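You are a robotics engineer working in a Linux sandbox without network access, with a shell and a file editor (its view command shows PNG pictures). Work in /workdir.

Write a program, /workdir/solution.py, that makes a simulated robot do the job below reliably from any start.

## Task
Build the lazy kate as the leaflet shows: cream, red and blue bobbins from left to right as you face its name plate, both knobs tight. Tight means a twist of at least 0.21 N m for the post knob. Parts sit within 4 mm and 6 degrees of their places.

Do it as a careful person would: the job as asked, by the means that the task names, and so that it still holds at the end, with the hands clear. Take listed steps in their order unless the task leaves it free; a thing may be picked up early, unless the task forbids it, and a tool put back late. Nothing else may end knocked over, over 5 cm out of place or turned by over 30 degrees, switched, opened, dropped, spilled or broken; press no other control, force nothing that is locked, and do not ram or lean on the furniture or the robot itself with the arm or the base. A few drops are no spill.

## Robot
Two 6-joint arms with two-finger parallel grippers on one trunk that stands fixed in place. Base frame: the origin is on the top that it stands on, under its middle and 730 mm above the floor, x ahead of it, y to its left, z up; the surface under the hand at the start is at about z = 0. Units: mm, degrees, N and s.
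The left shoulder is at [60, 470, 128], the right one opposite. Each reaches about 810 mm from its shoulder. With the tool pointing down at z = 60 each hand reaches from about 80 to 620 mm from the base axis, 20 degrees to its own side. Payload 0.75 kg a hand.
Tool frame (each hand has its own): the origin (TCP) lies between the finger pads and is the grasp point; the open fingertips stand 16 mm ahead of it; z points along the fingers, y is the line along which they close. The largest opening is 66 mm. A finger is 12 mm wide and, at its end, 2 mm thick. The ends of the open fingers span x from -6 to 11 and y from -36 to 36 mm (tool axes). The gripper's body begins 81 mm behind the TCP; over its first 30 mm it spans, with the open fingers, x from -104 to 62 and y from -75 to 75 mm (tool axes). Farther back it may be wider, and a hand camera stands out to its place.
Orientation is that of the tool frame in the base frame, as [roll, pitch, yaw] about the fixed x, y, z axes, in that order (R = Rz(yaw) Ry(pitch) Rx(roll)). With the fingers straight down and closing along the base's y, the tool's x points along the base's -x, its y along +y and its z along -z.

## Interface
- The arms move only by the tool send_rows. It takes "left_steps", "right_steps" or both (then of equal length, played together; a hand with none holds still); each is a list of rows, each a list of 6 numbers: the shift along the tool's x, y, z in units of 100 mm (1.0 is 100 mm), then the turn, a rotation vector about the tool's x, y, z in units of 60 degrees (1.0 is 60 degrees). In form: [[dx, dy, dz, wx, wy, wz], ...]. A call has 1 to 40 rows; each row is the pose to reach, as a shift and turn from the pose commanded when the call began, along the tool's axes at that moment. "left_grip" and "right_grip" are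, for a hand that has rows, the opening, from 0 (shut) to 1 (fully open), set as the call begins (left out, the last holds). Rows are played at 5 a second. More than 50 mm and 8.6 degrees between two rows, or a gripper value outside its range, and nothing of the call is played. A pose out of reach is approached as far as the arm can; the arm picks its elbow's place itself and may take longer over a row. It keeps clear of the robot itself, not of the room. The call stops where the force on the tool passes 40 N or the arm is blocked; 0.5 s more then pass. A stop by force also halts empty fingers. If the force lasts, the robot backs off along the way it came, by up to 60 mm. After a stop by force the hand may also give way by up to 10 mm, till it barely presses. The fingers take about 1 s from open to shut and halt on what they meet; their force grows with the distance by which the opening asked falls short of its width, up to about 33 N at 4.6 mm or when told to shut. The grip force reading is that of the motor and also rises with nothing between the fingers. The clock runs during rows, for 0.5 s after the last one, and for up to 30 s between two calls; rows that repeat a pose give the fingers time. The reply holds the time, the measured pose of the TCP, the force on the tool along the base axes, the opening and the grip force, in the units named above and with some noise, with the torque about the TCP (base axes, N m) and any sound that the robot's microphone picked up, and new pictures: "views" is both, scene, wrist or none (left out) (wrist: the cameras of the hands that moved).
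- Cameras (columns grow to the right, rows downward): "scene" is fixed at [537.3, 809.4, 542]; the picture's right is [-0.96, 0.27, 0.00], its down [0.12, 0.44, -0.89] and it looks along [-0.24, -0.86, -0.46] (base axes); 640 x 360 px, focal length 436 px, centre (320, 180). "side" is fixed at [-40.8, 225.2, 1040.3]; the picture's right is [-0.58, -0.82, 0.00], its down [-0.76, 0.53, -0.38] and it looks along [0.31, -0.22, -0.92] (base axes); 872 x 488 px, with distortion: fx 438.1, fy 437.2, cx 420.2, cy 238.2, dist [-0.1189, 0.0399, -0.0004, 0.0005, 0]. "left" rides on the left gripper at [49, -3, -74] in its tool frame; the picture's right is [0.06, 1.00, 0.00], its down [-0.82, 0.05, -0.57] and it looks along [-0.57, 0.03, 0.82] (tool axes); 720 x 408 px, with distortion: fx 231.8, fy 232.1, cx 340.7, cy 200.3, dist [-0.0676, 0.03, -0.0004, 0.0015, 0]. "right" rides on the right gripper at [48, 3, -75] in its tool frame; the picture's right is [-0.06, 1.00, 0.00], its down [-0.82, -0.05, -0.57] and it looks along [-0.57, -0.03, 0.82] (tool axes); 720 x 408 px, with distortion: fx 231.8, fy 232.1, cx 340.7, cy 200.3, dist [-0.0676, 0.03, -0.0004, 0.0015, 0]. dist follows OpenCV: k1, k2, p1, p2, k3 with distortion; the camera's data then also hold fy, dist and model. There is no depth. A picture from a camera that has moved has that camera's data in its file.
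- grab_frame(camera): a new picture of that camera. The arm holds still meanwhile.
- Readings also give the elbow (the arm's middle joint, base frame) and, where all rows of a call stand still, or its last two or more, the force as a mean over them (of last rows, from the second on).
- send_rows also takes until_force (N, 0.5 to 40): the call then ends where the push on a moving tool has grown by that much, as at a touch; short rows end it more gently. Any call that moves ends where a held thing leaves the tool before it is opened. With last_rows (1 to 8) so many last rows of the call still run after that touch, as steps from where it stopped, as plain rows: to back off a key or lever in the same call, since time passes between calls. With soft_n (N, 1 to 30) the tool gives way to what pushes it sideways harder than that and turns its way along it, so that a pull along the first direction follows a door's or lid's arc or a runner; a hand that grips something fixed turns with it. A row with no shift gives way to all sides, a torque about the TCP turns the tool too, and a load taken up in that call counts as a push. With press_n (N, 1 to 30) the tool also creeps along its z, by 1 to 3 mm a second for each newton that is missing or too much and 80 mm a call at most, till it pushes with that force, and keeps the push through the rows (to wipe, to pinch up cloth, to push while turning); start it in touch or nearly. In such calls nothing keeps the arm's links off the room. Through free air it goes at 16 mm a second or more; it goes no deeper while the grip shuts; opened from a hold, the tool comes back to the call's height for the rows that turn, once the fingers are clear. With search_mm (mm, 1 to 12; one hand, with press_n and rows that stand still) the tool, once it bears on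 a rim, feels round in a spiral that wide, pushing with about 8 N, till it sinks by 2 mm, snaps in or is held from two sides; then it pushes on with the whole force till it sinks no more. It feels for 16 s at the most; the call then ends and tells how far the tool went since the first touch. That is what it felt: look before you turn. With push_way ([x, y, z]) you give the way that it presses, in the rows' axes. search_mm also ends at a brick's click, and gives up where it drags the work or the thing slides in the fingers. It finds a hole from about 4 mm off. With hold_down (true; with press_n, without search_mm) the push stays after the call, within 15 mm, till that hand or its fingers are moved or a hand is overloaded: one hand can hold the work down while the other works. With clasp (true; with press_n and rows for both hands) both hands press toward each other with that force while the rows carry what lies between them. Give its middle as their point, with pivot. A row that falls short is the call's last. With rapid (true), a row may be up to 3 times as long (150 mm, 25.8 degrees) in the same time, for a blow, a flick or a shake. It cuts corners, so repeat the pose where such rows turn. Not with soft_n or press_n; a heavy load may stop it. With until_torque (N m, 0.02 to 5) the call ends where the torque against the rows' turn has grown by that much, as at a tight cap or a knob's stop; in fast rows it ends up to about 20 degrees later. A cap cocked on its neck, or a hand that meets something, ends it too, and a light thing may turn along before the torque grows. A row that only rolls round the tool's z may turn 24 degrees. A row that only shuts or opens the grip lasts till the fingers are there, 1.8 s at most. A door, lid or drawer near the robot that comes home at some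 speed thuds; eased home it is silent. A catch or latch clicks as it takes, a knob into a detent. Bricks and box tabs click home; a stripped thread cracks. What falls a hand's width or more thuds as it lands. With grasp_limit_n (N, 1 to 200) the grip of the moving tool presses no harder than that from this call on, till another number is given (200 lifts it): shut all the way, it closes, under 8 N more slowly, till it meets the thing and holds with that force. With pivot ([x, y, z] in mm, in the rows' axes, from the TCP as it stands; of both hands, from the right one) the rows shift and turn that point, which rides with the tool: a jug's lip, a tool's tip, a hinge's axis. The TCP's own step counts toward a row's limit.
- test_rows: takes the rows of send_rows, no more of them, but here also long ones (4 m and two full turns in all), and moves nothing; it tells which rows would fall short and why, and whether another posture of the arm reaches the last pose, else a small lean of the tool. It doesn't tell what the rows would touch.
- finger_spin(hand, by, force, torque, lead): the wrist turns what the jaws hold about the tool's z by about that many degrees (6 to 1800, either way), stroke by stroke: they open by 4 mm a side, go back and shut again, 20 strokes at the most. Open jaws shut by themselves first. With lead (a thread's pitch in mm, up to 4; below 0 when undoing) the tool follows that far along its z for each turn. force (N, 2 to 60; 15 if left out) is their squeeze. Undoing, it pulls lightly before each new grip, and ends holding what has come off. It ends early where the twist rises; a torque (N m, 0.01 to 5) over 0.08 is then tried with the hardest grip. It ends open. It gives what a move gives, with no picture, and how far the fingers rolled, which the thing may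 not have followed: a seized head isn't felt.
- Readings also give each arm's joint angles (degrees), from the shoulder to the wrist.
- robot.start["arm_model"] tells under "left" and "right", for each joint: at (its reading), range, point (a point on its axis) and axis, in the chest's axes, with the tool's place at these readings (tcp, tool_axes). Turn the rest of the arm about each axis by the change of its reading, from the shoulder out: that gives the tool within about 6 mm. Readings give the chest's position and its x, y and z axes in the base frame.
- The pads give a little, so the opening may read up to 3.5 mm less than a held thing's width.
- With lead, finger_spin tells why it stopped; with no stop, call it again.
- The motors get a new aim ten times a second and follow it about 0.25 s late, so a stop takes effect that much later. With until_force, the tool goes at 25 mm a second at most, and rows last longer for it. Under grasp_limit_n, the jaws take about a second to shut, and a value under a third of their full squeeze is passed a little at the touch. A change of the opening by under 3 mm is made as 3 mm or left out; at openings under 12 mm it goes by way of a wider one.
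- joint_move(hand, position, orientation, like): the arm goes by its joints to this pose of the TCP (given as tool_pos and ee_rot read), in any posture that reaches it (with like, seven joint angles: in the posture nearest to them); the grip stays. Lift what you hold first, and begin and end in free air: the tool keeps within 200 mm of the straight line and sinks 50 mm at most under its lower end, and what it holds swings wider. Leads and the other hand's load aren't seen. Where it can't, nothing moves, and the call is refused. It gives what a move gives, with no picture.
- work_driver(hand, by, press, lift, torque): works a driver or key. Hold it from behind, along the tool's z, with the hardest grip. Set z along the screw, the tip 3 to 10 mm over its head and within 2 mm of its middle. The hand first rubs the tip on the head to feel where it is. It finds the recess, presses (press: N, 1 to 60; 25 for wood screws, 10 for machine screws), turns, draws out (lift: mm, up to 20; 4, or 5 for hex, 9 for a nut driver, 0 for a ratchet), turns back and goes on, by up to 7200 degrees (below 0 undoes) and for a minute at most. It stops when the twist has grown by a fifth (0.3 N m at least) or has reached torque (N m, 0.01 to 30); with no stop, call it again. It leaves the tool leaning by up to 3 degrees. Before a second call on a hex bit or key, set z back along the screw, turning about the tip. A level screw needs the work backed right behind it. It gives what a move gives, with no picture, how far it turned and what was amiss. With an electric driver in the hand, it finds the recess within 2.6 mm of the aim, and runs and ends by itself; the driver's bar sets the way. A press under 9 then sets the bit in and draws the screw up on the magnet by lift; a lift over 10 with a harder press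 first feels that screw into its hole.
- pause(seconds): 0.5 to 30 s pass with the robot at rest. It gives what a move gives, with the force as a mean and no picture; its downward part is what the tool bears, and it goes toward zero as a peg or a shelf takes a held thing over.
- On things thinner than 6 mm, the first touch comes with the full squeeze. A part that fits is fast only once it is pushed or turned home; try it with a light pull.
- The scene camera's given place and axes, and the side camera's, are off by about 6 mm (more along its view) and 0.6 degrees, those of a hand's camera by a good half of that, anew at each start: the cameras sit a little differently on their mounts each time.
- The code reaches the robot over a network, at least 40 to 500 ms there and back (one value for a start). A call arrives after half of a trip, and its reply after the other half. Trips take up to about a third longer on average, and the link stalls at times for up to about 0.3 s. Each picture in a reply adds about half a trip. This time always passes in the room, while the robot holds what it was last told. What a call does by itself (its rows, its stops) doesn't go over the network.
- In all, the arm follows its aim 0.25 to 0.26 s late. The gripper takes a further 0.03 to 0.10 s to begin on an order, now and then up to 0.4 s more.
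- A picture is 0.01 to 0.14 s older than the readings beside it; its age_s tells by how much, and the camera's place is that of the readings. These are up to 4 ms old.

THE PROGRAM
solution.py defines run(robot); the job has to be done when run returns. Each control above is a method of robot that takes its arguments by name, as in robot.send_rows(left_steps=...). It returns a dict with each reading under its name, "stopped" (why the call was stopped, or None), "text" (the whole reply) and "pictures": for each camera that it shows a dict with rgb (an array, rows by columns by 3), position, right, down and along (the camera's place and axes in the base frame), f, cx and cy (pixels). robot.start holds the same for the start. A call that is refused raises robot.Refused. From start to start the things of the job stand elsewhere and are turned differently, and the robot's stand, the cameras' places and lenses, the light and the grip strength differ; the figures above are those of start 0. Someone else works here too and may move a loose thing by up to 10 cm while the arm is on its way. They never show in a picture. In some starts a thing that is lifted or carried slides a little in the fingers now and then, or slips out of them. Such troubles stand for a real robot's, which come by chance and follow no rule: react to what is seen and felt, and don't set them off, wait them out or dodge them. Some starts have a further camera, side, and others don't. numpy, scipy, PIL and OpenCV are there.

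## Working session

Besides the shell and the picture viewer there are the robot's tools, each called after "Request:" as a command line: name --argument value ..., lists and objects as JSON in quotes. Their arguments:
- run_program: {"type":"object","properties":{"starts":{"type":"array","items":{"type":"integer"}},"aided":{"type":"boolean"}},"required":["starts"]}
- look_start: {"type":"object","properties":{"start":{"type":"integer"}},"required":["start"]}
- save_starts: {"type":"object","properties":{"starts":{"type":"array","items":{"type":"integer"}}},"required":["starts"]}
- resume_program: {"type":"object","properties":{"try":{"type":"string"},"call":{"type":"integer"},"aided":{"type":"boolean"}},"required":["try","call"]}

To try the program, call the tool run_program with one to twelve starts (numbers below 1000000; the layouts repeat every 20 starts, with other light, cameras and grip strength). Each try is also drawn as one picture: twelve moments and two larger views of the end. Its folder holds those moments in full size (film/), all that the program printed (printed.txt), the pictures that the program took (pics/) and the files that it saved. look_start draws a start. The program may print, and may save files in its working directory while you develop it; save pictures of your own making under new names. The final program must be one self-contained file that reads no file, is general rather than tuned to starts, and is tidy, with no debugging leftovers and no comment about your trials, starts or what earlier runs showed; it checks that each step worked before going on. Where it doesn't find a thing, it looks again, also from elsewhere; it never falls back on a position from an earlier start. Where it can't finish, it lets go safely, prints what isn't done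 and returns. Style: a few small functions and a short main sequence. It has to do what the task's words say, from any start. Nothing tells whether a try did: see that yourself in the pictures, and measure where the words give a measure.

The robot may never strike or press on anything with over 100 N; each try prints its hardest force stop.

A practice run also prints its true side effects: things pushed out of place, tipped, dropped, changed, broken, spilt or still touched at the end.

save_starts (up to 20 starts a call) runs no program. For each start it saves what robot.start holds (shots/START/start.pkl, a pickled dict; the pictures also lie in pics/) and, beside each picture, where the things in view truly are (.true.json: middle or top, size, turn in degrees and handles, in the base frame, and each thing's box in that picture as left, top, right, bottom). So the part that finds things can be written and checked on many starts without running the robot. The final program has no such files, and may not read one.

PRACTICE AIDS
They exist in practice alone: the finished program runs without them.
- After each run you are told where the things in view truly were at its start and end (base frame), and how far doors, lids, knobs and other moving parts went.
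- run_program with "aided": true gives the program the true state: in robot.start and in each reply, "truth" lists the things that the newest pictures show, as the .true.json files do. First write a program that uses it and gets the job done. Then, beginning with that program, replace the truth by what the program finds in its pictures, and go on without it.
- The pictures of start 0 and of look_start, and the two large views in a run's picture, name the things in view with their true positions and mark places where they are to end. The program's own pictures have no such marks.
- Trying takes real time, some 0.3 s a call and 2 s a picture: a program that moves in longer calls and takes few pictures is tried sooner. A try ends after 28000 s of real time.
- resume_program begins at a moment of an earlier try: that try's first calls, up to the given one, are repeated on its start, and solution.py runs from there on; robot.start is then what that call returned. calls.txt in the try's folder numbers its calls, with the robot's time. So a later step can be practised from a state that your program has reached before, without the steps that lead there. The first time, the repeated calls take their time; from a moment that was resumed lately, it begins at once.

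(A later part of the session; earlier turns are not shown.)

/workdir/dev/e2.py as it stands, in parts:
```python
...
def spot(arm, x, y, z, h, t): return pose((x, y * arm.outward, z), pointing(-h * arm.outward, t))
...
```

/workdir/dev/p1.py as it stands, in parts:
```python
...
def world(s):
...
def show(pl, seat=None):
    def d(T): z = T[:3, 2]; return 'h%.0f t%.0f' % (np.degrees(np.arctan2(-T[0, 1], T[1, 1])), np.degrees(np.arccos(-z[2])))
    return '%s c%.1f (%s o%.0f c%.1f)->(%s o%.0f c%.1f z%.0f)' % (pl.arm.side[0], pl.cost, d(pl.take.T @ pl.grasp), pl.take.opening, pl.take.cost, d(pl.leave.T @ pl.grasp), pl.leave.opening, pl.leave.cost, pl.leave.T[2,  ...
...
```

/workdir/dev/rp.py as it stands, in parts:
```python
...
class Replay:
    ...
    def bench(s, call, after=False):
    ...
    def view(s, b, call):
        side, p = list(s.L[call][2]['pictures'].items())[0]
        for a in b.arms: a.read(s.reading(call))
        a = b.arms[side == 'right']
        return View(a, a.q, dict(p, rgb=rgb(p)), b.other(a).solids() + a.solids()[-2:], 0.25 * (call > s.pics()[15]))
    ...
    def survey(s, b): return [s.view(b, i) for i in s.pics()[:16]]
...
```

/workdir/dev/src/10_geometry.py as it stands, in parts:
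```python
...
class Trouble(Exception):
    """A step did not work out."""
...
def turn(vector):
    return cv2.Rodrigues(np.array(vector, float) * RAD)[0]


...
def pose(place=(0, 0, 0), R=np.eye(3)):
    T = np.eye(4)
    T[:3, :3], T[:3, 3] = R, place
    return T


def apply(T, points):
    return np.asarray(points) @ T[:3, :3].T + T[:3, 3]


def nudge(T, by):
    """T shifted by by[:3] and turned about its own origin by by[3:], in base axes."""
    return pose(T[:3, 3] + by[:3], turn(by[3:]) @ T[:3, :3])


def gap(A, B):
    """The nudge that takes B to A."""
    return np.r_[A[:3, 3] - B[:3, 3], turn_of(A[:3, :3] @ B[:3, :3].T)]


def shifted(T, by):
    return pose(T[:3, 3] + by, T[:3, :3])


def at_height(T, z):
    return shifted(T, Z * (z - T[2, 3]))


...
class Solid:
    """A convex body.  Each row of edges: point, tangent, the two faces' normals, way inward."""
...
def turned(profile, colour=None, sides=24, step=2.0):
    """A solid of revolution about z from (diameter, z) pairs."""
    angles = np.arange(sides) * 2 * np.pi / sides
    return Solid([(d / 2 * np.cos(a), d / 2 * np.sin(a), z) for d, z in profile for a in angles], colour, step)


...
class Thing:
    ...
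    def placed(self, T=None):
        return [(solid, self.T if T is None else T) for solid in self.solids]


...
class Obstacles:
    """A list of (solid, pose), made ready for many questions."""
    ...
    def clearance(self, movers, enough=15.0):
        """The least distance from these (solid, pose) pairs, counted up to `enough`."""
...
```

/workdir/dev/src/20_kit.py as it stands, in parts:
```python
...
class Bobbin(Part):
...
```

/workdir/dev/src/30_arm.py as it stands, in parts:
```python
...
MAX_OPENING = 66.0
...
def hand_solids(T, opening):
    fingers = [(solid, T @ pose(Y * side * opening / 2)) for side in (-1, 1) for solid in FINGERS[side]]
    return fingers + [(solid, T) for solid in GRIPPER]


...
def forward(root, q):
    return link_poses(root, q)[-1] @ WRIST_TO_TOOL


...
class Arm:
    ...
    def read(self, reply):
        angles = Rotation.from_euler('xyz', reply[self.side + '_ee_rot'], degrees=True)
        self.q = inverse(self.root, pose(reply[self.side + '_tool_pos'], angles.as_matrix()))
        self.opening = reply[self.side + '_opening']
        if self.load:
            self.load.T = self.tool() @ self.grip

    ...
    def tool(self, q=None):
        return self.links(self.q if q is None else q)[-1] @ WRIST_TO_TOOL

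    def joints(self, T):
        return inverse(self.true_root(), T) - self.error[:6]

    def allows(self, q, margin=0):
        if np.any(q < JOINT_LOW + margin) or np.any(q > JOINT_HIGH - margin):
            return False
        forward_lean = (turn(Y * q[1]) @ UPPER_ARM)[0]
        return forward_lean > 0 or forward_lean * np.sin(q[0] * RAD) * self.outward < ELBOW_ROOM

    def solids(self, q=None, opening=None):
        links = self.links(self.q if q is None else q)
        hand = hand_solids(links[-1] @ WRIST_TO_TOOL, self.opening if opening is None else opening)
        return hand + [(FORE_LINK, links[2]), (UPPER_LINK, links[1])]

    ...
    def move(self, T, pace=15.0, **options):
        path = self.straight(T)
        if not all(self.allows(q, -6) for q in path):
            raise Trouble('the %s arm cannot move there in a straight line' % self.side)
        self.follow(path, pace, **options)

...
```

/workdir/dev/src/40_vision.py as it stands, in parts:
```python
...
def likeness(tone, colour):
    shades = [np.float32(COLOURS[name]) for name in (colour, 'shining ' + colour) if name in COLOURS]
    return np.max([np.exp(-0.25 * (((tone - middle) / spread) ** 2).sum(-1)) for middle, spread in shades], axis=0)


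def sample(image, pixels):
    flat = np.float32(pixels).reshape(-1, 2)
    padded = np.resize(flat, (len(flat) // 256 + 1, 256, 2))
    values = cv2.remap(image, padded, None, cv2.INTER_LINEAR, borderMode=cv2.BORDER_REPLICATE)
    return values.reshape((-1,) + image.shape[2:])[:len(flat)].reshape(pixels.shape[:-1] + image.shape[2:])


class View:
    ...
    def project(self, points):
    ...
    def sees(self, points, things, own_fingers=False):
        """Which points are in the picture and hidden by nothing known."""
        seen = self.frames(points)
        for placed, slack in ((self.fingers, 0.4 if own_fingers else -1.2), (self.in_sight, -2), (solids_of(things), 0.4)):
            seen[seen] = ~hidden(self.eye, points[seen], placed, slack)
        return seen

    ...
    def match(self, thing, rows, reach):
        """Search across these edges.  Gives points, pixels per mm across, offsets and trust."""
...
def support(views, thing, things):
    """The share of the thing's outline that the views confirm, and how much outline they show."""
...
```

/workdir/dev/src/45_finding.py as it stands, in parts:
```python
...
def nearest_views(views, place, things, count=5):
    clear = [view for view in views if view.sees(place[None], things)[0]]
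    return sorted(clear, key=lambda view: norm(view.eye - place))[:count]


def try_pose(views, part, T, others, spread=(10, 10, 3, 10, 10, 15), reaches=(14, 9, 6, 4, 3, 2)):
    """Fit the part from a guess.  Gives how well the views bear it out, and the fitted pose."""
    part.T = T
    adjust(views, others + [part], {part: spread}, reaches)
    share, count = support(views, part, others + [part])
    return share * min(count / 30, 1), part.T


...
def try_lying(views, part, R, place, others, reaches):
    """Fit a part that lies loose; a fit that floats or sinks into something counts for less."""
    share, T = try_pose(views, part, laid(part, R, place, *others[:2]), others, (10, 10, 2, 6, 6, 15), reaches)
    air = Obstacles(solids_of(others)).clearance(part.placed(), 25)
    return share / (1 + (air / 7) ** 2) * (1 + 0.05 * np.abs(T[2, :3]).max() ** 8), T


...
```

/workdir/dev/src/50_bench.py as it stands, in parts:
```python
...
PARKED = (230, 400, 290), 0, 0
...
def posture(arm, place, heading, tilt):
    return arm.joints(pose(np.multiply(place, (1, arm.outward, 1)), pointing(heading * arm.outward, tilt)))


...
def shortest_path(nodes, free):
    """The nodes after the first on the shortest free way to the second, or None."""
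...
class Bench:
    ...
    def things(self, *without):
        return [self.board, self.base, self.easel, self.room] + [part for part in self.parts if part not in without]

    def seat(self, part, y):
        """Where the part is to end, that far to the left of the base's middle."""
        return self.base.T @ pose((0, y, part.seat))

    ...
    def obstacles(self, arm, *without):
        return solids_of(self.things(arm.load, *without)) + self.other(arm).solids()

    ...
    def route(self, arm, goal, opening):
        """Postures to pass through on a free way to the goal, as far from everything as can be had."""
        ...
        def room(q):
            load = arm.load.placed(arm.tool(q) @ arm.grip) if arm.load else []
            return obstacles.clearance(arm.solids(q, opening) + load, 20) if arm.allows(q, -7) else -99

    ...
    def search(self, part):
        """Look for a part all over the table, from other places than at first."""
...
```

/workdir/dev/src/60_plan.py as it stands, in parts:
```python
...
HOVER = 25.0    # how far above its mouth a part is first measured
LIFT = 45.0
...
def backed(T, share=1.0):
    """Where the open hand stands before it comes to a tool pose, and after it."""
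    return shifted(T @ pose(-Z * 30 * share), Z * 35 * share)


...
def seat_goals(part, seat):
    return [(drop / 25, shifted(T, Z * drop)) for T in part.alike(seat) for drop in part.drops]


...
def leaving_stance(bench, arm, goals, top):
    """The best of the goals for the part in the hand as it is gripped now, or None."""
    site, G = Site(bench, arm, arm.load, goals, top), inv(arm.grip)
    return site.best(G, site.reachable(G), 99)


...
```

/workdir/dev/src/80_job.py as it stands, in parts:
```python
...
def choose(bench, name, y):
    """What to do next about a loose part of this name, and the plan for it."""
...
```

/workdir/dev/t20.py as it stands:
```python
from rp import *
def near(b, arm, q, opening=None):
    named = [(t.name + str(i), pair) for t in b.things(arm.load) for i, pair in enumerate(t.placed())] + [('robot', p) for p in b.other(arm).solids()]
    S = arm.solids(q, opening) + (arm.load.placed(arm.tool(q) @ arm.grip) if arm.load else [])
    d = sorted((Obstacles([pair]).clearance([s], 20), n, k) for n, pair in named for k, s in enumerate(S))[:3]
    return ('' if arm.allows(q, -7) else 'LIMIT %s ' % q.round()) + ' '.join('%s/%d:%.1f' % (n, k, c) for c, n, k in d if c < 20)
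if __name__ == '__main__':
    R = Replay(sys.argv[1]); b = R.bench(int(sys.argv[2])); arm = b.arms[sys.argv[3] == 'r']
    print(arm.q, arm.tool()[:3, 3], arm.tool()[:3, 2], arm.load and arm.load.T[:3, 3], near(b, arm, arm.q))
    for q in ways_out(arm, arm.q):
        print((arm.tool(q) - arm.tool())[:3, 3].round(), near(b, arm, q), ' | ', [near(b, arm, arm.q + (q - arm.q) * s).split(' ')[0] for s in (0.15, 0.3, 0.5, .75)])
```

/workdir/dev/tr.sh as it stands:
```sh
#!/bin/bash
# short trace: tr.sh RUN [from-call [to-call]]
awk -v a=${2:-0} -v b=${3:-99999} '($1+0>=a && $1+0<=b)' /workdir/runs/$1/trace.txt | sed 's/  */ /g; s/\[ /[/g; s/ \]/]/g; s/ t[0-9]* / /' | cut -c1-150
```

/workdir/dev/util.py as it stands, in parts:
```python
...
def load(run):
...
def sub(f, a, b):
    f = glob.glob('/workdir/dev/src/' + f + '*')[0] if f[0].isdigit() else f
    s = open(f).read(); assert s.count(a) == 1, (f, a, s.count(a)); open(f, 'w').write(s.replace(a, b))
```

View /tmp/a.png

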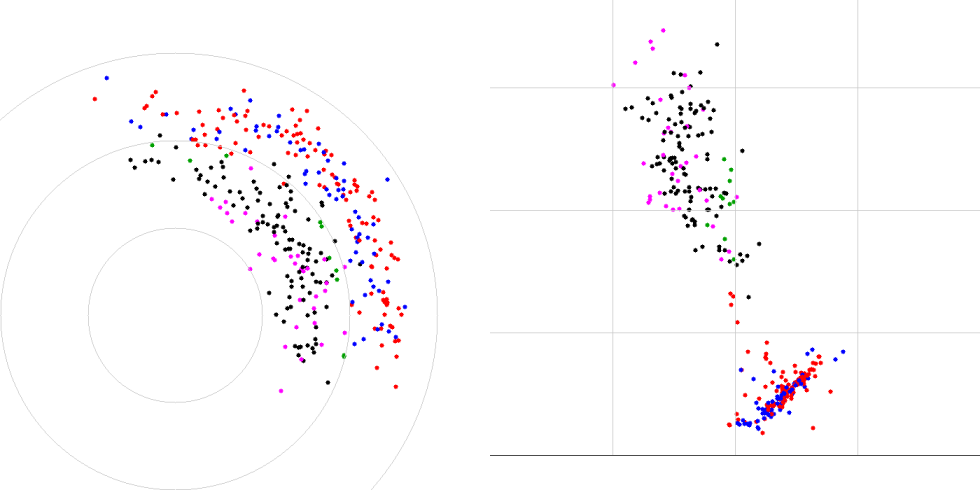

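```bash
cd /workdir/dev; export OMP_NUM_THREADS=1; cat > ed.py <<'E'
from util import sub
sub('20', '''def make_room(shoulders):''', '''def make_foot(shoulder):
    profiles = [(242, 0), (242, 25)], [(170, 25), (170, 80), (140, 173)]
    return [Solid(turned(profile).corners + shoulder * (1, 1, 0), step=5) for profile in profiles]


def make_room(shoulders):''')
sub('20', '''    foot = [turned([(242, 0), (242, 25)]), turned([(170, 25), (170, 80), (140, 173)])]
    feet = [Solid(solid.corners + (x, y, 0), step=5) for solid in foot for x, y, _ in shoulders]
''', '''    feet = [solid for shoulder in shoulders for solid in make_foot(shoulder)]
''')
sub('30', '''        self.error, self.green = np.zeros(17), None
''', '''        self.foot = Obstacles([(solid, np.eye(4)) for solid in make_foot(self.root[:3, 3])])
        self.barred = []                        # postures that the robot would not take
        self.error, self.green = np.zeros(17), None
''')
sub('30', '''            return False
        forward_lean''', '''            return False
        if margin >= 0 and any(norm(q - barred) < 12 for barred in self.barred):
            return False
        forward_lean''')
sub('30', '''    def friction(self, q):''', '''    def own_room(self, q, opening):
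        """How much nearer to the arm's own foot the robot's guard would let the hand come."""
        return self.foot.clearance(hand_solids(forward(self.root, q), opening), 30) - 10

    def friction(self, q):''')
sub('30', '''        self.aim = self.q.copy() if reply['stopped'] else np.array(aims[-1])
''', '''        short = 'out of reach' in reply['text']
        self.aim = self.q.copy() if reply['stopped'] or short else np.array(aims[-1])
        if short:
            self.barred.append(np.array(aims[-1]))
            raise Trouble('the %s arm falls short of a pose' % self.side)
''')
sub('50', '''    """Postures above one, behind it, and nearer to the robot."""''', '''    """Postures above and behind one."""''')
sub('50', '''    nearer = [arm.joints(shifted(T, (-50, 0, up))) for up in (0, 75, 150)]
    return lifted + nearer + [p - [0, lean, 0, 0, 0, 0] for p in (q, lifted[3]) for lean in (12, 25)]
''', '''    return lifted + [p - [0, lean, 0, 0, 0, 0] for p in (q, lifted[3]) for lean in (12, 25)]


def ways_round(arm, q):
    """Postures all round one, to wriggle out of a tight spot."""
    steps = itertools.product((-45, -25, 0, 25), (-25, 0, 25), (5, 90), [0], [0], (-15, 0, 15))
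    return [arm.joints(nudge(arm.tool(q), np.array(step, float))) for step in steps]
''')
sub('50', '''            return obstacles.clearance(arm.solids(q, opening) + load, 20) if arm.allows(q, -7) else -99
''', '''            return obstacles.clearance(arm.solids(q, opening) + load, arm.own_room(q, opening)) if arm.allows(q, -7) else -99
''')
sub('50', '''        for margin in (19, 10, 4):
            if path := shortest_path([arm.q, goal, *filter(roomy, stops)], free):
''', '''        tight = [near for q in (arm.q, goal) if room(q) < 19 for near in ways_round(arm, q)]
        for margin, more in ((19, []), (10, []), (4, []), (4, tight), (1, tight)):
            if path := shortest_path([arm.q, goal, *filter(roomy, stops + more)], free):
''')
sub('50', "and obstacles.clearance(arm.solids(q, MAX_OPENING), 20) > 18:", "and obstacles.clearance(arm.solids(q, MAX_OPENING), arm.own_room(q, MAX_OPENING)) > 18:")
sub('60', '''            least = self.floors.clearance([solids[1]''', '''            least = min(least, self.arm.own_room(q, opening))
            least = self.floors.clearance([solids[1]''')
sub('70', '''    arm.move(shifted(arm.tool(), Z * LIFT), 7)
''', '''    roof = Obstacles(bench.easel.placed())
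    lift = next((z for z in (LIFT, 30) if roof.clearance(part.placed(shifted(source, Z * z))) > 8), 20)
    arm.move(shifted(arm.tool(), Z * lift), 7)
''')
E
python3 ed.py; cat > t24.py <<'E'
from rp import *
from t20 import near
from p1 import show
import time
for run, call in (('016_start86', 63), ('016_start43', 426)):
    R = Replay(run); b = R.bench(call); a = b.arms[1]
    for drop in (0, 15, 25):
        b = R.bench(call); a = b.arms[1]
        a.q = a.joints(shifted(a.tool(), -Z * drop)); a.load.T = a.tool() @ a.grip
        if '86' in run:
            goal = a.joints(pose((279, -290, 61), a.load.T[:3, :3]) @ inv(a.grip))
        else:
            st = leaving_stance(b, a, seat_goals(a.load, b.seat(a.load, 0)), a.load.entry + HOVER); goal = a.joints(at_height(st.T, a.load.entry + HOVER) @ inv(a.grip))
        t = time.time()
        try: print(run, drop, [gap(a.tool(q), a.tool())[[0, 1, 2, 5]].round() for q in b.route(a, goal, a.opening)], '%.1fs' % (time.time() - t))
        except Trouble as e: print(e, '%.1fs' % (time.time() - t))
for run, call in (('016_start64', 577), ('016_start64', 605)):
    b = Replay(run).bench(call); t = time.time()
    for a in b.arms: a.q = posture(a, *PARKED)
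    try: act, pl = choose(b, 'knob', -132); print(act.__name__, pl.arm and show(pl), pl.part.T.round(2), time.time() - t)
    except Lost as e: print(e)
E
python3 t24.py
```

```text
016_start86 0 [array([-25.,  25.,   5.,   0.]), array([-21.,  -7., 224.,   0.]), array([-231., -217.,   83.,   -0.]), array([-231., -217.,    8.,   -0.])] 2.5s
016_start86 15 [array([-25.,  25.,   5.,  -0.]), array([-15.,  -5., 226.,   0.]), array([-231., -217.,   98.,    0.]), array([-231., -217.,   23.,   -0.])] 2.3s
016_start86 25 [array([-45., -25.,  90.,   0.]), array([-239., -238.,  194.,   -0.]), array([-231., -217.,   33.,   -0.])] 2.8s
016_start43 0 [array([-25.,  -0.,   5.,  15.]), array([-154.,  -12.,  151.,   21.])] 0.4s
016_start43 15 [array([-25.,  -0.,   5.,  -0.]), array([-25., -25.,  90.,  -0.]), array([-154.,  -12.,  166.,   21.])] 0.8s
016_start43 25 [array([-154.,  -12.,  206.,   21.]), array([-154.,  -12.,  176.,   21.])] 0.3s
restage r c2.7 (h166 t15 o35 c1.4)->(h44 t0 o45 c0.2 z22) [[   0.07    0.26   -0.96  159.2 ]
 [  -0.02    0.97    0.26 -332.01]
 [   1.      0.      0.07   13.37]
 [   0.      0.      0.      1.  ]] 14.262304067611694
restage r c3.4 (h167 t37 o45 c2.3)->(h-46 t38 o45 c0.9 z22) [[   0.03    0.23   -0.97  160.37]
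 [  -0.01    0.97    0.23 -335.32]
 [   1.     -0.      0.04   13.28]
 [   0.      0.      0.      1.  ]] 17.0788996219635
```

```bash
cd /workdir/dev; export OMP_NUM_THREADS=1; (timeout 560 python3 p1.py 4 0 1 2 3 4 5 8 10 11 12 > /tmp/o1 2>&1 &) ; (timeout 560 python3 p1.py 4 13 14 15 16 17 18 19 6 7 9 > /tmp/o2 2>&1 &); cat > sm.py <<'E'
# summary of runs: troubles, low scores
import sys, glob, re
for d in sorted(glob.glob('/workdir/runs/%s*' % sys.argv[1])):
    L = open(d + '/trace.txt').read().split('\n'); out = []; part = ''; last = None
    for l in L:
        w = l.split()
        if len(w) < 3 or not w[0].isdigit(): continue
        if w[2] == 'PLAN':
            part = w[3]
            if 'pick_up' not in l: out.append('%s %s:%s' % (w[0], part, re.search('restage|draw_nearer|look_again', l)[0]))
        if w[2] in ('TROUBLE', 'LOST'):
            t = ' '.join(w[3:]).replace('the ', '')
            t = 'moved' if 'not where' in t else 'slip' if 'left tool' in t else 'nogrip' if 'not in' in t else t[:70]
            if (w[0], t) != last: out.append('%s %s:%s' % (w[0], part, t))
            last = (w[0], t)
        if w[2] == 'seated' and float(w[3]) < 0.55: out.append('%s %s:seated%s' % (w[0], part, w[3]))
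        if w[2] == 'stuck': out.append('%s stuck%s' % (w[0], w[3]))
        if w[2] == 'measure' and float(w[3]) < 0.45: out.append('%s %s:meas%s' % (w[0], part, w[3]))
        if w[2] == 'confirm' and 0.35 < (s := float([x for x in w[3:] if re.match(r'\d\.\d\d', x)][0])) < 0.58: out.append('%s %s:conf%.2f' % (w[0], part, s))
        if w[2] == 'closer' and (s := float([x for x in w[3:] if re.match(r'\d\.\d\d', x)][0])) < 0.55: out.append('%s %s:closer%.2f' % (w[0], w[3], s))
    print(d.split('start')[1], '|', '; '.join(out), '| tighten x%d' % sum('tighten' in l for l in L))
E
python3 sm.py 016; sleep 200; cat /tmp/o1 /tmp/o2 | grep -v total | cut -c1-170
```

```text
43 | 426 rail:no free way for right arm; 426 rail:rail could not be fitted | tighten x0
51 |  | tighten x2
55 |  | tighten x7
58 | 44 rod:closer0.04; 646 knob:restage | tighten x2
59 |  | tighten x2
64 | 48 knob:closer0.48; 409 rail:conf0.41; 409 rail:moved; 577 knob:restage; 585 knob:nogrip; 604 knob:closer0.46; 605 knob:restage; 608 knob:conf0.53; 613 knob:nogrip; 614 knob:right arm cannot move there in a straight line; 616 knob:right arm was stopped: stopped in row 15 (right hand): arm was blocked; 616 knob:no free way for right arm; 616 knob:knob could not be fitted | tighten x1
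77 | 57 rail:draw_nearer; 423 rail:slip; 433 rail:draw_nearer; 448 rail:draw_nearer; 463 rail:draw_nearer; 478 rail:draw_nearer; 525 knob:restage; 534 knob:slip; 551 knob:closer0.42; 556 knob:closer0.16; 598 knob:closer0.45; 603 knob:closer0.17; 610 knob:closer0.17; 652 knob:closer0.45; 652 knob:restage; 668 knob:restage | tighten x3
81 | 64 knob:closer0.50; 559 knob:restage; 580 knob:conf0.56 | tighten x2
86 | 55 rail:restage; 63 rail:no free way for right arm; 63 rail:rail could not be fitted | tighten x0
87 | 49 rail:draw_nearer; 495 knob:nogrip | tighten x2
89 | 40 rail:draw_nearer; 523 knob:restage | tighten x2
93 | 556 knob:restage; 576 knob:restage; 578 knob:conf0.56; 593 knob:restage | tighten x2
0 knob [ 310. -174.   18.] STAGE ('r c3.0 (h30 t25 o35 c2.0)->(h-0 t25 o45 c0.4 z18)', array([ 335., -220.,   18.]), np.float64(1.0)) 13.0s
0 knob [ 335. -220.   18.] r c0.0 (h45 t0 o45 c0.0)->(h60 t0 o45 c0.0 z0) 0.0s
1 knob [196. 350.  18.] STAGE ('l c2.2 (h-45 t35 o45 c0.0)->(h15 t35 o45 c0.2 z18)', array([205., 320.,  18.]), np.float64(1.0)) 13.1s
1 knob [205. 320.  18.] l c0.1 (h-45 t0 o45 c0.1)->(h-45 t0 o45 c0.0 z0) 0.0s
1 knob [ 159. -198.   13.] STAGE ('r c2.6 (h95 t38 o45 c0.1)->(h-60 t55 o45 c2.2 z18)', array([ 205., -160.,   18.]), np.float64(1.0)) 5.1s
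1 knob [ 205. -160.   18.] r c0.1 (h90 t0 o45 c0.1)->(h60 t0 o45 c0.0 z0) 0.0s
4 rail [491. 249.  16.] l c4.3 (h-89 t30 o44 c3.9)->(h-90 t30 o44 c0.2 z0) 0.2s
4 knob [ 157. -330.   13.] STAGE ('r c3.9 (h78 t38 o45 c0.4)->(h135 t55 o45 c2.4 z18)', array([ 205., -280.,   18.]), np.float64(1.0)) 4.9s
4 knob [ 205. -280.   18.] r c0.0 (h60 t0 o45 c0.0)->(h60 t0 o45 c0.0 z0) 0.0s
8 rail [409.  23.  20.] r c4.4 (h93 t29 o44 c3.9)->(h90 t30 o44 c0.2 z0) 0.2s
10 whorl [489. -43.  14.] r c4.0 (h-0 t30 o54 c0.4)->(h30 t30 o44 c3.4 z50) 0.6s
11 whorl [ 175. -178.   14.] r c4.6 (h-15 t48 o54 c1.6)->(h30 t48 o54 c2.3 z6) 0.6s
11 whorl [ 430. -194.   14.] r c4.7 (h-0 t20 o54 c0.1)->(h-75 t20 o54 c3.6 z65) 0.8s
12 knob [157. 325.  11.] STAGE ('l c2.3 (h-24 t19 o45 c0.3)->(h-60 t35 o45 c0.0 z18)', array([205., 280.,  18.]), np.float64(1.0)) 4.8s
12 knob [205. 280.  18.] l c0.0 (h-60 t0 o45 c0.0)->(h-60 t0 o45 c0.0 z0) 0.0s
13 knob [ 134. -107.    9.] STAGE ('r c4.9 (h-152 t35 o45 c0.6)->(h0 t56 o45 c3.2 z22)', array([ 205., -100.,   22.]), np.float64(0.0)) 21.6s
13 knob [ 205. -100.   22.] STAGE ('r c6.0 (h0 t30 o45 c3.7)->(h180 t0 o45 c0.3 z22)', array([ 205., -100.,   22.]), np.float64(0.0)) 23.6s
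13 knob [ 205. -100.   22.] STAGE ('r c1.5 (h180 t45 o45 c0.5)->(h-0 t45 o45 c1.0 z18)', array([ 205., -100.,   18.]), np.float64(1.0)) 4.7s
14 knob [ 160. -307.   11.] STAGE ('r c2.3 (h-152 t12 o45 c1.2)->(h120 t25 o45 c0.6 z18)', array([ 205., -280.,   18.]), np.float64(1.0)) 6.0s
14 knob [ 205. -280.   18.] r c0.0 (h60 t0 o45 c0.0)->(h60 t0 o45 c0.0 z0) 0.0s
16 knob [171. 351.  18.] STAGE ('l c3.3 (h-30 t35 o45 c1.1)->(h15 t35 o45 c0.2 z18)', array([205., 370.,  18.]), np.float64(1.0)) 11.7s
16 knob [205. 370.  18.] l c0.6 (h-30 t0 o45 c0.6)->(h-45 t0 o45 c0.0 z0) 0.1s
17 rail [486. 115.  16.] STAGE ('l c11.8 (h-91 t41 o34 c7.3)->(h-90 t40 o44 c0.9 z16)', array([390., 200.,  16.]), np.float64(1.0)) 8.3s
17 rail [390. 200.  16.] l c0.5 (h-90 t20 o44 c0.3)->(h-90 t20 o44 c0.2 z0) 0.0s
17 knob [152. 299.   9.] STAGE ('l c4.0 (h180 t25 o45 c2.6)->(h-120 t25 o45 c0.8 z18)', array([205., 320.,  18.]), np.float64(1.0)) 9.7s
17 knob [205. 320.  18.] l c0.1 (h-45 t0 o45 c0.1)->(h-45 t0 o45 c0.0 z0) 0.0s
18 knob [155. 344.   9.] STAGE ('l c6.9 (h-0 t35 o35 c4.7)->(h15 t35 o45 c0.2 z18)', array([205., 320.,  18.]), np.float64(1.0)) 13.9s
18 knob [205. 320.  18.] l c0.1 (h-45 t0 o45 c0.1)->(h-45 t0 o45 c0.0 z0) 0.0s
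6 rail [506. -72.  14.] STAGE ('r c4.8 (h90 t41 o44 c0.5)->(h90 t40 o44 c0.7 z16)', array([ 467., -170.,   16.]), np.float64(1.0)) 1.6s
6 rail [ 467. -170.   16.] r c0.9 (h90 t30 o44 c0.5)->(h90 t30 o44 c0.2 z0) 0.0s
6 knob [196. 358.  18.] STAGE ('l c2.4 (h30 t35 o45 c0.2)->(h15 t35 o45 c0.2 z18)', array([205., 370.,  18.]), np.float64(1.0)) 14.0s
6 knob [205. 370.  18.] l c0.6 (h-30 t0 o45 c0.6)->(h-45 t0 o45 c0.0 z0) 0.1s
7 rail [489.  54.  16.] STAGE None 7.9s
7 knob [180. 309.  18.] STAGE ('l c2.2 (h-135 t25 o45 c0.9)->(h-120 t25 o45 c0.8 z18)', array([205., 320.,  18.]), np.float64(1.0)) 11.8s
7 knob [205. 320.  18.] l c0.1 (h-45 t0 o45 c0.1)->(h-45 t0 o45 c0.0 z0) 0.0s
9 rail [464.  -9.  19.] STAGE ('r c6.6 (h81 t18 o44 c3.0)->(h90 t20 o44 c0.4 z16)', array([ 467., -100.,   16.]), np.float64(1.0)) 4.4s
9 rail [ 467. -100.   16.] r c2.8 (h90 t15 o44 c2.5)->(h90 t10 o44 c0.1 z0) 0.1s
9 knob [221. -62.  18.] STAGE ('l c1.1 (h-15 t25 o45 c0.4)->(h-45 t25 o45 c0.3 z18)', array([205., -40.,  18.]), np.float64(1.0)) 7.5s
9 knob [205. -40.  18.] r c0.3 (h150 t0 o45 c0.3)->(h60 t0 o45 c0.0 z0) 0.1s
```

```bash
cd /workdir/dev; export OMP_NUM_THREADS=1; ./tr.sh 016_start55 | grep -A1 -B1 tighten | cut -c1-190 | grep -v '^--'; ./tr.sh 016_start77 410 680 | grep -v "sink\|watch\|measure\|stroke" | head -60; cat > t25.py <<'E'
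from p1 import *
from t20 import near
b = world(1)
for p, seat in steps(b)[:-2]: p.T = seat
p, seat = steps(b)[-2]
a = b.arms[0]; G = p.grasps[0][0]
for h in range(-180, 180, 45):
    T = pose(p.T[:3, 3], turn(Z * h)) @ G
    print(h, a.joints(T).round(), a.allows(a.joints(T), 2), [(a.allows(a.joints(P)), round(a.own_room(a.joints(P), 45)), near(b, a, a.joints(P), 45)) for P in (T, backed(T))])
E
python3 t25.py | cut -c1-220
```

```text
524 stroke 90.03 -14.00 25.10 [0.2 -0.5 10.8]
549 tighten [15. 16. 27. 27. 23. 21. 21. 19. 18. 19. 14. 11. 4. -13. 4. 12. 22. 31. 34.] 4.00 25.30 [-2.1 0.8 1.] [2.1 -1.4 10.8]
553 seated 0.74 [0.5 0.3 -1. 0.2 -0.2 0.] [array([0.3, 1.])]
591 stroke 125.96 -6.99 25.50 [-2.6 -0. 9.7]
606 tighten [-2.5 -2.5 -5.5 -2.5 -0.5 1.5 -0.4 1.5 -0.4] 4.48 25.10 [2.4 -1.3 -0.5] [4.5 -0.3 11.]
612 stroke 149.32 6.03 24.20 [-2.2 4.3 13.5]
633 stroke 137.84 -1.01 25.30 [-2.6 1.7 10.9]
650 tighten [10.6 8.6 7.5 -3.5 -1.5 0.5 1.5 13.5 22.5 14.5 21.5] 4.48 25.10 [3.7 0.1 -0.1] [5.3 -1.5 11.6]
656 stroke -130.84 -20.99 25.10 [0.4 -1.5 11.]
673 tighten [20.5 23.5 24.5 21.5 16.5 22.5 19.5 18.5 -1.5 -4.5 10.5] 4.48 24.60 [1.5 3.3 0.3] [8.5 -2.9 12.4]
679 stroke -150.29 -10.94 23.90 [1.7 1.8 10.]
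700 tighten [28.5 27.5 27.5 30.5 27.5 24.5 29.5 23.5 19.5 24.5 19.5 20.5 -2.4 -0.5 7.6] 4.48 24.40 [1. 3.4 0.7] [8. -2.9 12.5]
706 stroke -150.03 -8.97 24.60 [1.6 1.5 9.]
722 tighten [15.5 20.5 23.5 19.6 17.6 20.5 24.5 18.6 -6.4 -5.4] 4.48 23.90 [1.1 3.3 0.3] [9. -3.6 13.]
728 stroke -149.76 -13.95 24.60 [1.5 1.6 10.2]
740 tighten [14.5 24.5 24.5 27.5 32.5 35.6] 4.48 25.30 [-0.6 0.6 0.1] [4. -1.6 10.]
744 seated 0.72 [-0.6 -1.2 -1.2 -0.3 -0. -0.] [array([0.2, 1.1])]
413 seated 0.75 [0.1 -0.2 -0.8 0.1 -0. 0.7] []
416 PLAN rail pick_up left 7.50 [455.6 118.9 15.8] [301. 20.7 159.5]
418 confirm rail 0.94 176 [0.1 0.1 -0.2 0. -2.8 -0.]
422 grip [-0.4 2.3 -6.2 0.5 0.6 -0.1] 25.50
433 found rail 0.86 [456.5 117.3 15.8] 1.00
433 PLAN rail draw_nearer left 0 [456.5 117.3 15.8] [453.6 117.3 36.7]
435 confirm rail 0.92 417 [0.1 0.1 0. 0.1 -1.8 0.1]
437 press [0.3 1.1 -5. 0. 0. 0.]
438 pulled [13.6 8.5 -0.6 -0.3 -1. 1.6]
448 found rail 0.99 [450.1 120.2 15.7] 1.00
448 PLAN rail draw_nearer left 0 [450.1 120.2 15.7] [446.9 119.9 37.1]
450 confirm rail 0.92 409 [0.2 0. 0.1 0. -0. 0.]
452 press [0.4 -0.6 -2.8 -0.1 -0.1 -0.2]
453 pulled [15.3 8.2 5.2 -1. -1.3 1.3]
463 found rail 1.01 [449.9 126.2 15.7] 1.00
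463 PLAN rail draw_nearer left 0 [449.9 126.2 15.7] [446.7 125.8 37.1]
465 confirm rail 0.91 411 [0.1 0. 0.1 0. 0.2 0.]
467 press [0.8 0.4 -2.7 -0.2 -0.4 0.5]
468 pulled [15.5 9.2 3.2 -0.8 -1.4 2.3]
478 found rail 0.98 [448.8 128.6 15.7] 1.00
478 PLAN rail draw_nearer left 0 [448.8 128.6 15.7] [445.7 128. 37.]
480 confirm rail 0.90 414 [0.1 0.1 0.1 0. 0. 0.]
482 press [0.8 1.1 -3.2 -0.2 -0.3 0.2]
483 pulled [15.2 12.8 1.1 -0.7 -1.3 2.5]
493 found rail 0.89 [446.7 131.9 15.8] 1.00
493 PLAN rail pick_up left 3.51 [446.7 131.9 15.8] [301. 20.7 159.5]
495 confirm rail 0.90 164 [0.1 -0.2 -0.1 0.3 -1.1 0.]
500 grip [-0.3 -0.2 -2.1 0. 0.1 -0.1] 25.50
523 seated 0.81 [-0.7 0.5 -0.5 0. -0.2 -0.] [array([0.1, 132.6]), array([0.1, -132.])]
525 PLAN knob restage left 4.51 [147.1 299.4 8.8] [200.1 200.6 18.]
528 confirm knob 0.74 65 [-0.2 -0.2 0.2 0.2 -1.3 -0.4]
531 grip [1.1 -0.1 1.1 -0.1 -0.3 0.2] 26.00
551 closer knob 0.42 [125.1 287.4 10.2] -1.00
556 closer knob 0.16 [169.4 376.4 22.3] -0.00
598 closer knob 0.45 [124.6 287. 9.7] -1.00
603 closer knob 0.17 [168. 359.4 22.1] -0.08
610 closer knob 0.17 [170.5 380.8 21.8] -0.03
652 closer knob 0.45 [124.8 287.4 10.] -1.00
652 found knob 0.37 [124.8 287.4 10.] -1.00
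652 PLAN knob restage left 3.44 [124.8 287.4 10.] [199.8 320.6 22.5]
654 confirm knob 0.75 71 [0.1 0.2 0.3 -0.6 -0.3 0.5]
658 grip [-0.1 0.6 -2.3 0.4 0.1 -0.3] 26.60
668 PLAN knob restage left 2.35 [199.8 320.6 22.5] [269.8 320.7 18.]
670 confirm knob 0.62 51 [-0. -0.1 0.1 0.1 -1. 0.2]
673 grip [-0.1 -0.1 0.3 0. 0.1 -0.2] 24.90
-180 [-41. -19. 151.   0.  48. 139.] True [(np.True_, 10, 'board0/0:4.0 board0/2:4.0 board1/0:4.5'), (np.True_, 19, 'room8/9:-1.7')]
-135 [-41. -19. 151.   0.  48.  94.] True [(np.True_, 11, 'board0/2:4.0 board0/0:4.0 board1/2:4.5'), (np.True_, 20, 'room8/9:-1.7')]
-90 [-41. -19. 151.   0.  48.  49.] True [(np.True_, 12, 'board0/0:4.0 board0/2:4.0 board1/0:4.5'), (np.True_, 18, 'room8/9:-1.7')]
-45 [-41. -19. 151.   0.  48.   4.] True [(np.True_, 20, 'board0/0:4.0 board0/2:4.0 board1/0:4.5'), (np.True_, 20, 'room8/9:-1.7')]
0 [-41. -19. 151.  -0.  48. -41.] True [(np.True_, 14, 'board0/0:4.0 board0/2:4.0 board1/0:4.5'), (np.True_, 20, 'room8/9:-1.7')]
45 [-41. -19. 151.  -0.  48. -86.] True [(np.True_, 12, 'board0/0:4.0 board0/2:4.0 board1/0:4.5'), (np.True_, 20, 'room8/9:-1.7')]
90 [ -41.  -19.  151.   -0.   48. -131.] True [(np.True_, 12, 'board0/0:4.0 board0/2:4.0 board1/0:4.5'), (np.True_, 18, 'room8/9:-1.7')]
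135 [ -41.  -19.  151.   -0.   48. -176.] False [(False, -11, 'LIMIT [ -41.  -19.  151.   -0.   48. -176.] room4/5:-0.6 board0/0:4.0 board0/2:4.0'), (False, 3, 'LIMIT [ -41.  -29.  143.   -0.   65. -176.] room8/9:-1.7 ro
```

```bash
cd /workdir/dev; grep -h closer ../runs/01[126]*/trace.txt | sed 's/ bobbin//' | awk '{a[$4]=a[$4]" "$5} END {for (k in a) print k, a[k]}' | python3 -c "
import sys
for l in sys.stdin:
    w=l.split(); print(w[0], sorted(w[1:]))" | tr -d "',"; ./tr.sh 016_start55 555 600 | cut -c1-120; grep -h "grip" ../runs/016*/trace.txt | sed 's/\[ */[/' | tr -d '[]' | awk '{print $6}' | sort -n | awk '{printf "%s ", $1}' | cut -c1-200;  ./tr.sh 016_start87 490 512 | cut -c1-120
```

```text
rod [0.04]
whorl [0.00 0.00 0.00 0.00 0.00 0.00 0.00 0.00 0.00 0.00 0.00 0.00 0.00 0.00 0.00 0.00 0.00 0.00 0.02]
red [0.08 0.75 0.77 0.85]
rail [0.61]
cream [0.00 0.01 0.09 0.09 0.10 0.10 0.11 0.11 0.12 0.13 0.13 0.14 0.14 0.20 0.23 0.24 0.25 0.25 0.25 0.26 0.26 0.27 0.27 0.28 0.61 0.76 0.78 0.79 0.82]
knob [0.00 0.00 0.00 0.00 0.00 0.00 0.00 0.00 0.00 0.00 0.00 0.01 0.04 0.05 0.05 0.06 0.16 0.17 0.17 0.19 0.20 0.22 0.23 0.25 0.26 0.28 0.32 0.33 0.34 0.42 0.45 0.45 0.46 0.48 0.50 0.51 0.58 0.59 0.60 0.60 0.60 0.62 0.67 0.69 0.70]
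blue [0.07 0.60 0.62 0.64 0.69 0.75 0.75 0.75 0.77 0.78 0.78 0.81 0.85]
556 confirm knob 0.71 63 [-0.1 -0.2 -0. -0.2 1.3 0.3]
560 grip [-1.3 -0.1 0.1 -0.1 0.2 -0.2] 26.90
565 watch [216.2 61.4 296.2] -116.49
566 measure 0.71 1 [0.7 -0.5 0.5 -2.9 1.3 -0.] base [-0.2 0.6 -0.1] 0.90
570 measure 0.73 1 [-0.5 -0.2 -0.2 0.1 -0.2 0.1] base [-0.2 -0.2 0.] 0.71
576 measure 0.72 1 [-0. -0.3 0.4 -0.2 0.2 0.1] base [0.1 0.4 0.] 0.86
577 on stud [-0.2 0.1 12.]
579 started [-0.2 -1.3 6.9]
585 stroke 149.53 4.97 23.50 [0. 1.4 10.1]
591 stroke 125.96 -6.99 25.50 [-2.6 -0. 9.7]
-80.8 -19. -6.9 -6.2 -5.2 -4.6 -4.5 -4.4 -4. -4. -3.7 -3.2 -3.1 -2.7 -2.7 -2.4 -2.4 -2.3 -2.2 -2.1 -2. -2. -2. -2. -2. -2. -1.9 -1.8 -1.8 -1.8 -1.8 -1.8 -1.8 -1.7 -1.7 -1.7 -1.7 -1.7 -1.6 -1.6 -1.6 -1
491 confirm knob 0.71 63 [-0.2 0.1 -0.2 -0.9 0.4 -0.4]
495 grip [-1.6 0.4 -1.1 -0.2 -0.1 0.2] 0.00
495 TROUBLE the knob is not in the left hand
506 found knob 0.75 [274.3 326.9 17.8] 1.00
506 PLAN knob pick_up left 0.05 [274.3 326.9 17.8] [307.2 150.2 175.5]
508 confirm knob 0.73 64 [-0.3 -0.2 -0.3 -0.8 1.7 -0.1]
512 grip [0.2 -1. -0.5 0.1 0. 0.] 25.50
```

```bash
cd /workdir/dev; export OMP_NUM_THREADS=1; cat > t26.py <<'E'
from rp import *
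import glob
for d in sorted(glob.glob('/workdir/runs/01[126]*')):
    run = d.split('/')[-1]; R = None
    for l in open(d + '/trace.txt'):
        w = l.split()
        if len(w) > 4 and w[2] == 'closer' and w[3] == 'knob' and 0.15 < float(w[4]) < 0.6:
            R = R or Replay(run); call = int(w[0]); b = R.bench(call); p = b.parts[-1]; T0 = p.T
            pics = [c for c in R.pics(call - 9, call)][-2:]; V = [R.view(b, c) for c in pics]; out = []
            for len_ in (0, 0.12, 0.25):
                for v in V: v.lenience = len_
                s, T = try_lying(V, p, T0[:3, :3], T0[:3, 3], b.things(p), (5, 3, 2)); out.append(s)
            print(run[:11], call, w[4], T0[:3, 3].round(), T0[2, 2].round(1), np.round(out, 2), [round(support([v], p, b.things())[0], 2) for v in V], [round(norm(v.eye - T0[:3, 3])) for v in V])
E
python3 t26.py
```

```text
012_start48 719 0.20 [175. 379.  23.] -0.0 [0.21 0.23 0.38] [0.42, 0.3] [235, 233]
012_start48 760 0.22 [ 158. -408.    9.] 1.0 [0.01 0.01 0.01] [0.0, 0.23] [907, 966]
012_start50 761 0.33 [85.  7. 14.] -0.1 [0.32 0.35 0.39] [0.44, 0.32] [188, 192]
012_start50 768 0.23 [164.  37.  13.] 0.2 [0.24 0.24 0.26] [0.24, 0.3] [153, 150]
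012_start50 776 0.25 [ 47. 270.  12.] 0.8 [0.25 0.28 0.32] [0.27, 0.36] [148, 152]
012_start52 54 0.58 [168. 325.  11.] 0.8 [0.58 0.63 0.74] [0.76, 0.71] [186, 238]
012_start61 47 0.51 [ 159. -197.   14.] 0.0 [0.5  0.62 0.81] [0.77, 0.78] [148, 187]
012_start61 797 0.32 [ 464. -143.   24.] -0.1 [0.31 0.33 0.35] [0.37, 0.32] [144, 144]
012_start61 851 0.28 [185. 410.  22.] 0.0 [0.31 0.29 0.37] [0.37, 0.33] [241, 239]
012_start61 856 0.34 [ 466. -144.   21.] 0.8 [0.34 0.34 0.36] [0.3, 0.4] [149, 151]
012_start61 897 0.19 [179. 384.  18.] -1.0 [0.2  0.19 0.25] [0.26, 0.22] [196, 195]
012_start67 709 0.26 [177. 381.  22.] -0.0 [0.24 0.25 0.3 ] [0.34, 0.25] [245, 241]
016_start64 48 0.48 [ 159. -332.   13.] 0.1 [0.5  0.55 0.63] [0.61, 0.59] [146, 147]
016_start64 604 0.46 [ 160. -335.   13.] 0.0 [0.44 0.5  0.58] [0.58, 0.52] [146, 140]
016_start77 551 0.42 [125. 287.  10.] -1.0 [0.43 0.52 0.66] [0.69, 0.62] [153, 152]
016_start77 556 0.16 [169. 376.  22.] -0.0 [0.16 0.18 0.22] [0.17, 0.28] [190, 310]
016_start77 598 0.45 [125. 287.  10.] -1.0 [0.45 0.53 0.67] [0.67, 0.63] [152, 152]
016_start77 603 0.17 [168. 359.  22.] -0.1 [0.14 0.13 0.2 ] [0.16, 0.26] [154, 311]
016_start77 610 0.17 [170. 381.  22.] -0.0 [0.19 0.22 0.29] [0.36, 0.23] [243, 150]
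016_start77 652 0.45 [125. 287.  10.] -1.0 [0.42 0.54 0.67] [0.67, 0.64] [154, 153]
016_start81 64 0.50 [ 158. -198.   14.] 0.1 [0.5  0.61 0.78] [0.73, 0.76] [149, 187]
016_start93 50 0.59 [ 132. -109.   10.] -1.0 [0.58 0.6  0.64] [0.65, 0.58] [146, 143]
```

```bash
cd /workdir/dev; export OMP_NUM_THREADS=1; cat > t27.py <<'E'
from rp import *
import glob
def yarn_tone(views, part, things):
    out = []
    for v in views:
        out_ = apply(inv(part.T), v.eye) * (1, 1, 0); out_ /= norm(out_)
        P = apply(part.T, [turn(Z * a) @ out_ * 27 + Z * z for a in (-40, -20, 0, 20, 40) for z in (-30, -15, 0, 15)])
        out.append(sample(v.tone, v.project(P))[v.sees(P, things)])
    return np.vstack(out)
for d in sorted(glob.glob('/workdir/runs/01[26]*'))[::2]:
    run = d.split('/')[-1]; R = Replay(run)
    call = next(int(l.split()[0]) for l in open(d + '/trace.txt') if 'PLAN' in l); b = R.bench(call); V = R.survey(b); out = []
    for p in [p for p in b.parts if 'bobbin' in p.name]:
        others = b.things(p); near = nearest_views(V, p.T[:3, 3], others); s = []
        for c in ('red', 'blue', 'cream'):
            x = Bobbin(c); s.append(try_pose(near, x, p.T, others, (3, 3, 2, 2, 2, 2), (4, 3, 2))[0])
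        t = yarn_tone(near, p, b.things())
        out.append('%s %s %s' % (p.colour[0], np.round(s, 2), np.round([likeness(t, c).mean() for c in ('red', 'blue', 'cream')], 2)))
    print(run[9:], *out)
E
python3 t27.py | sed 's/  */ /g; s/0\././g'
```

```text
44 r [.68 .54 .54] [.71 . . ] b [.4 .64 .4 ] [. .8 . ] c [.52 .51 .67] [.02 .02 .61]
50 r [.77 .62 .62] [.82 . . ] b [.36 .58 .34] [. .81 . ] c [.56 .56 .7 ] [.02 .02 .74]
54 r [.77 .6 .6 ] [.83 . . ] b [.38 .58 .41] [.01 .7 .01] c [.57 .56 .71] [.02 .02 .7 ]
60 r [.76 .62 .62] [.79 . . ] b [.35 .58 .35] [. .77 . ] c [.57 .57 .71] [.02 .02 .64]
66 r [.63 .41 .41] [.83 . . ] b [.34 .52 .36] [. .75 . ] c [.54 .54 .74] [.02 .02 .67]
69 r [.72 .5 .5 ] [.84 . . ] b [.49 .67 .49] [.01 .72 .01] c [.62 .61 .75] [.02 .02 .67]
43 r [.69 .45 .46] [.86 . . ] b [.34 .61 .37] [. .7 .07] c [.53 .52 .68] [.02 .02 .72]
55 r [.64 .46 .46] [.81 . . ] b [.34 .59 .37] [. .88 . ] c [.54 .54 .67] [.02 .02 .71]
59 r [.68 .57 .57] [.66 . . ] b [.33 .53 .32] [. .88 . ] c [.45 .45 .59] [.02 .02 .69]
77 r [.77 .59 .58] [.85 . . ] b [.4 .61 .39] [. .72 . ] c [.56 .56 .67] [.02 .02 .83]
86 r [.64 .44 .44] [.87 . . ] b [.4 .57 .42] [. .75 .02] c [.53 .52 .77] [.02 .02 .73]
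89 r [.7 .49 .5 ] [.91 . . ] b [.45 .63 .46] [.01 .71 .01] c [.6 .59 .7 ] [.02 .02 .69]
```

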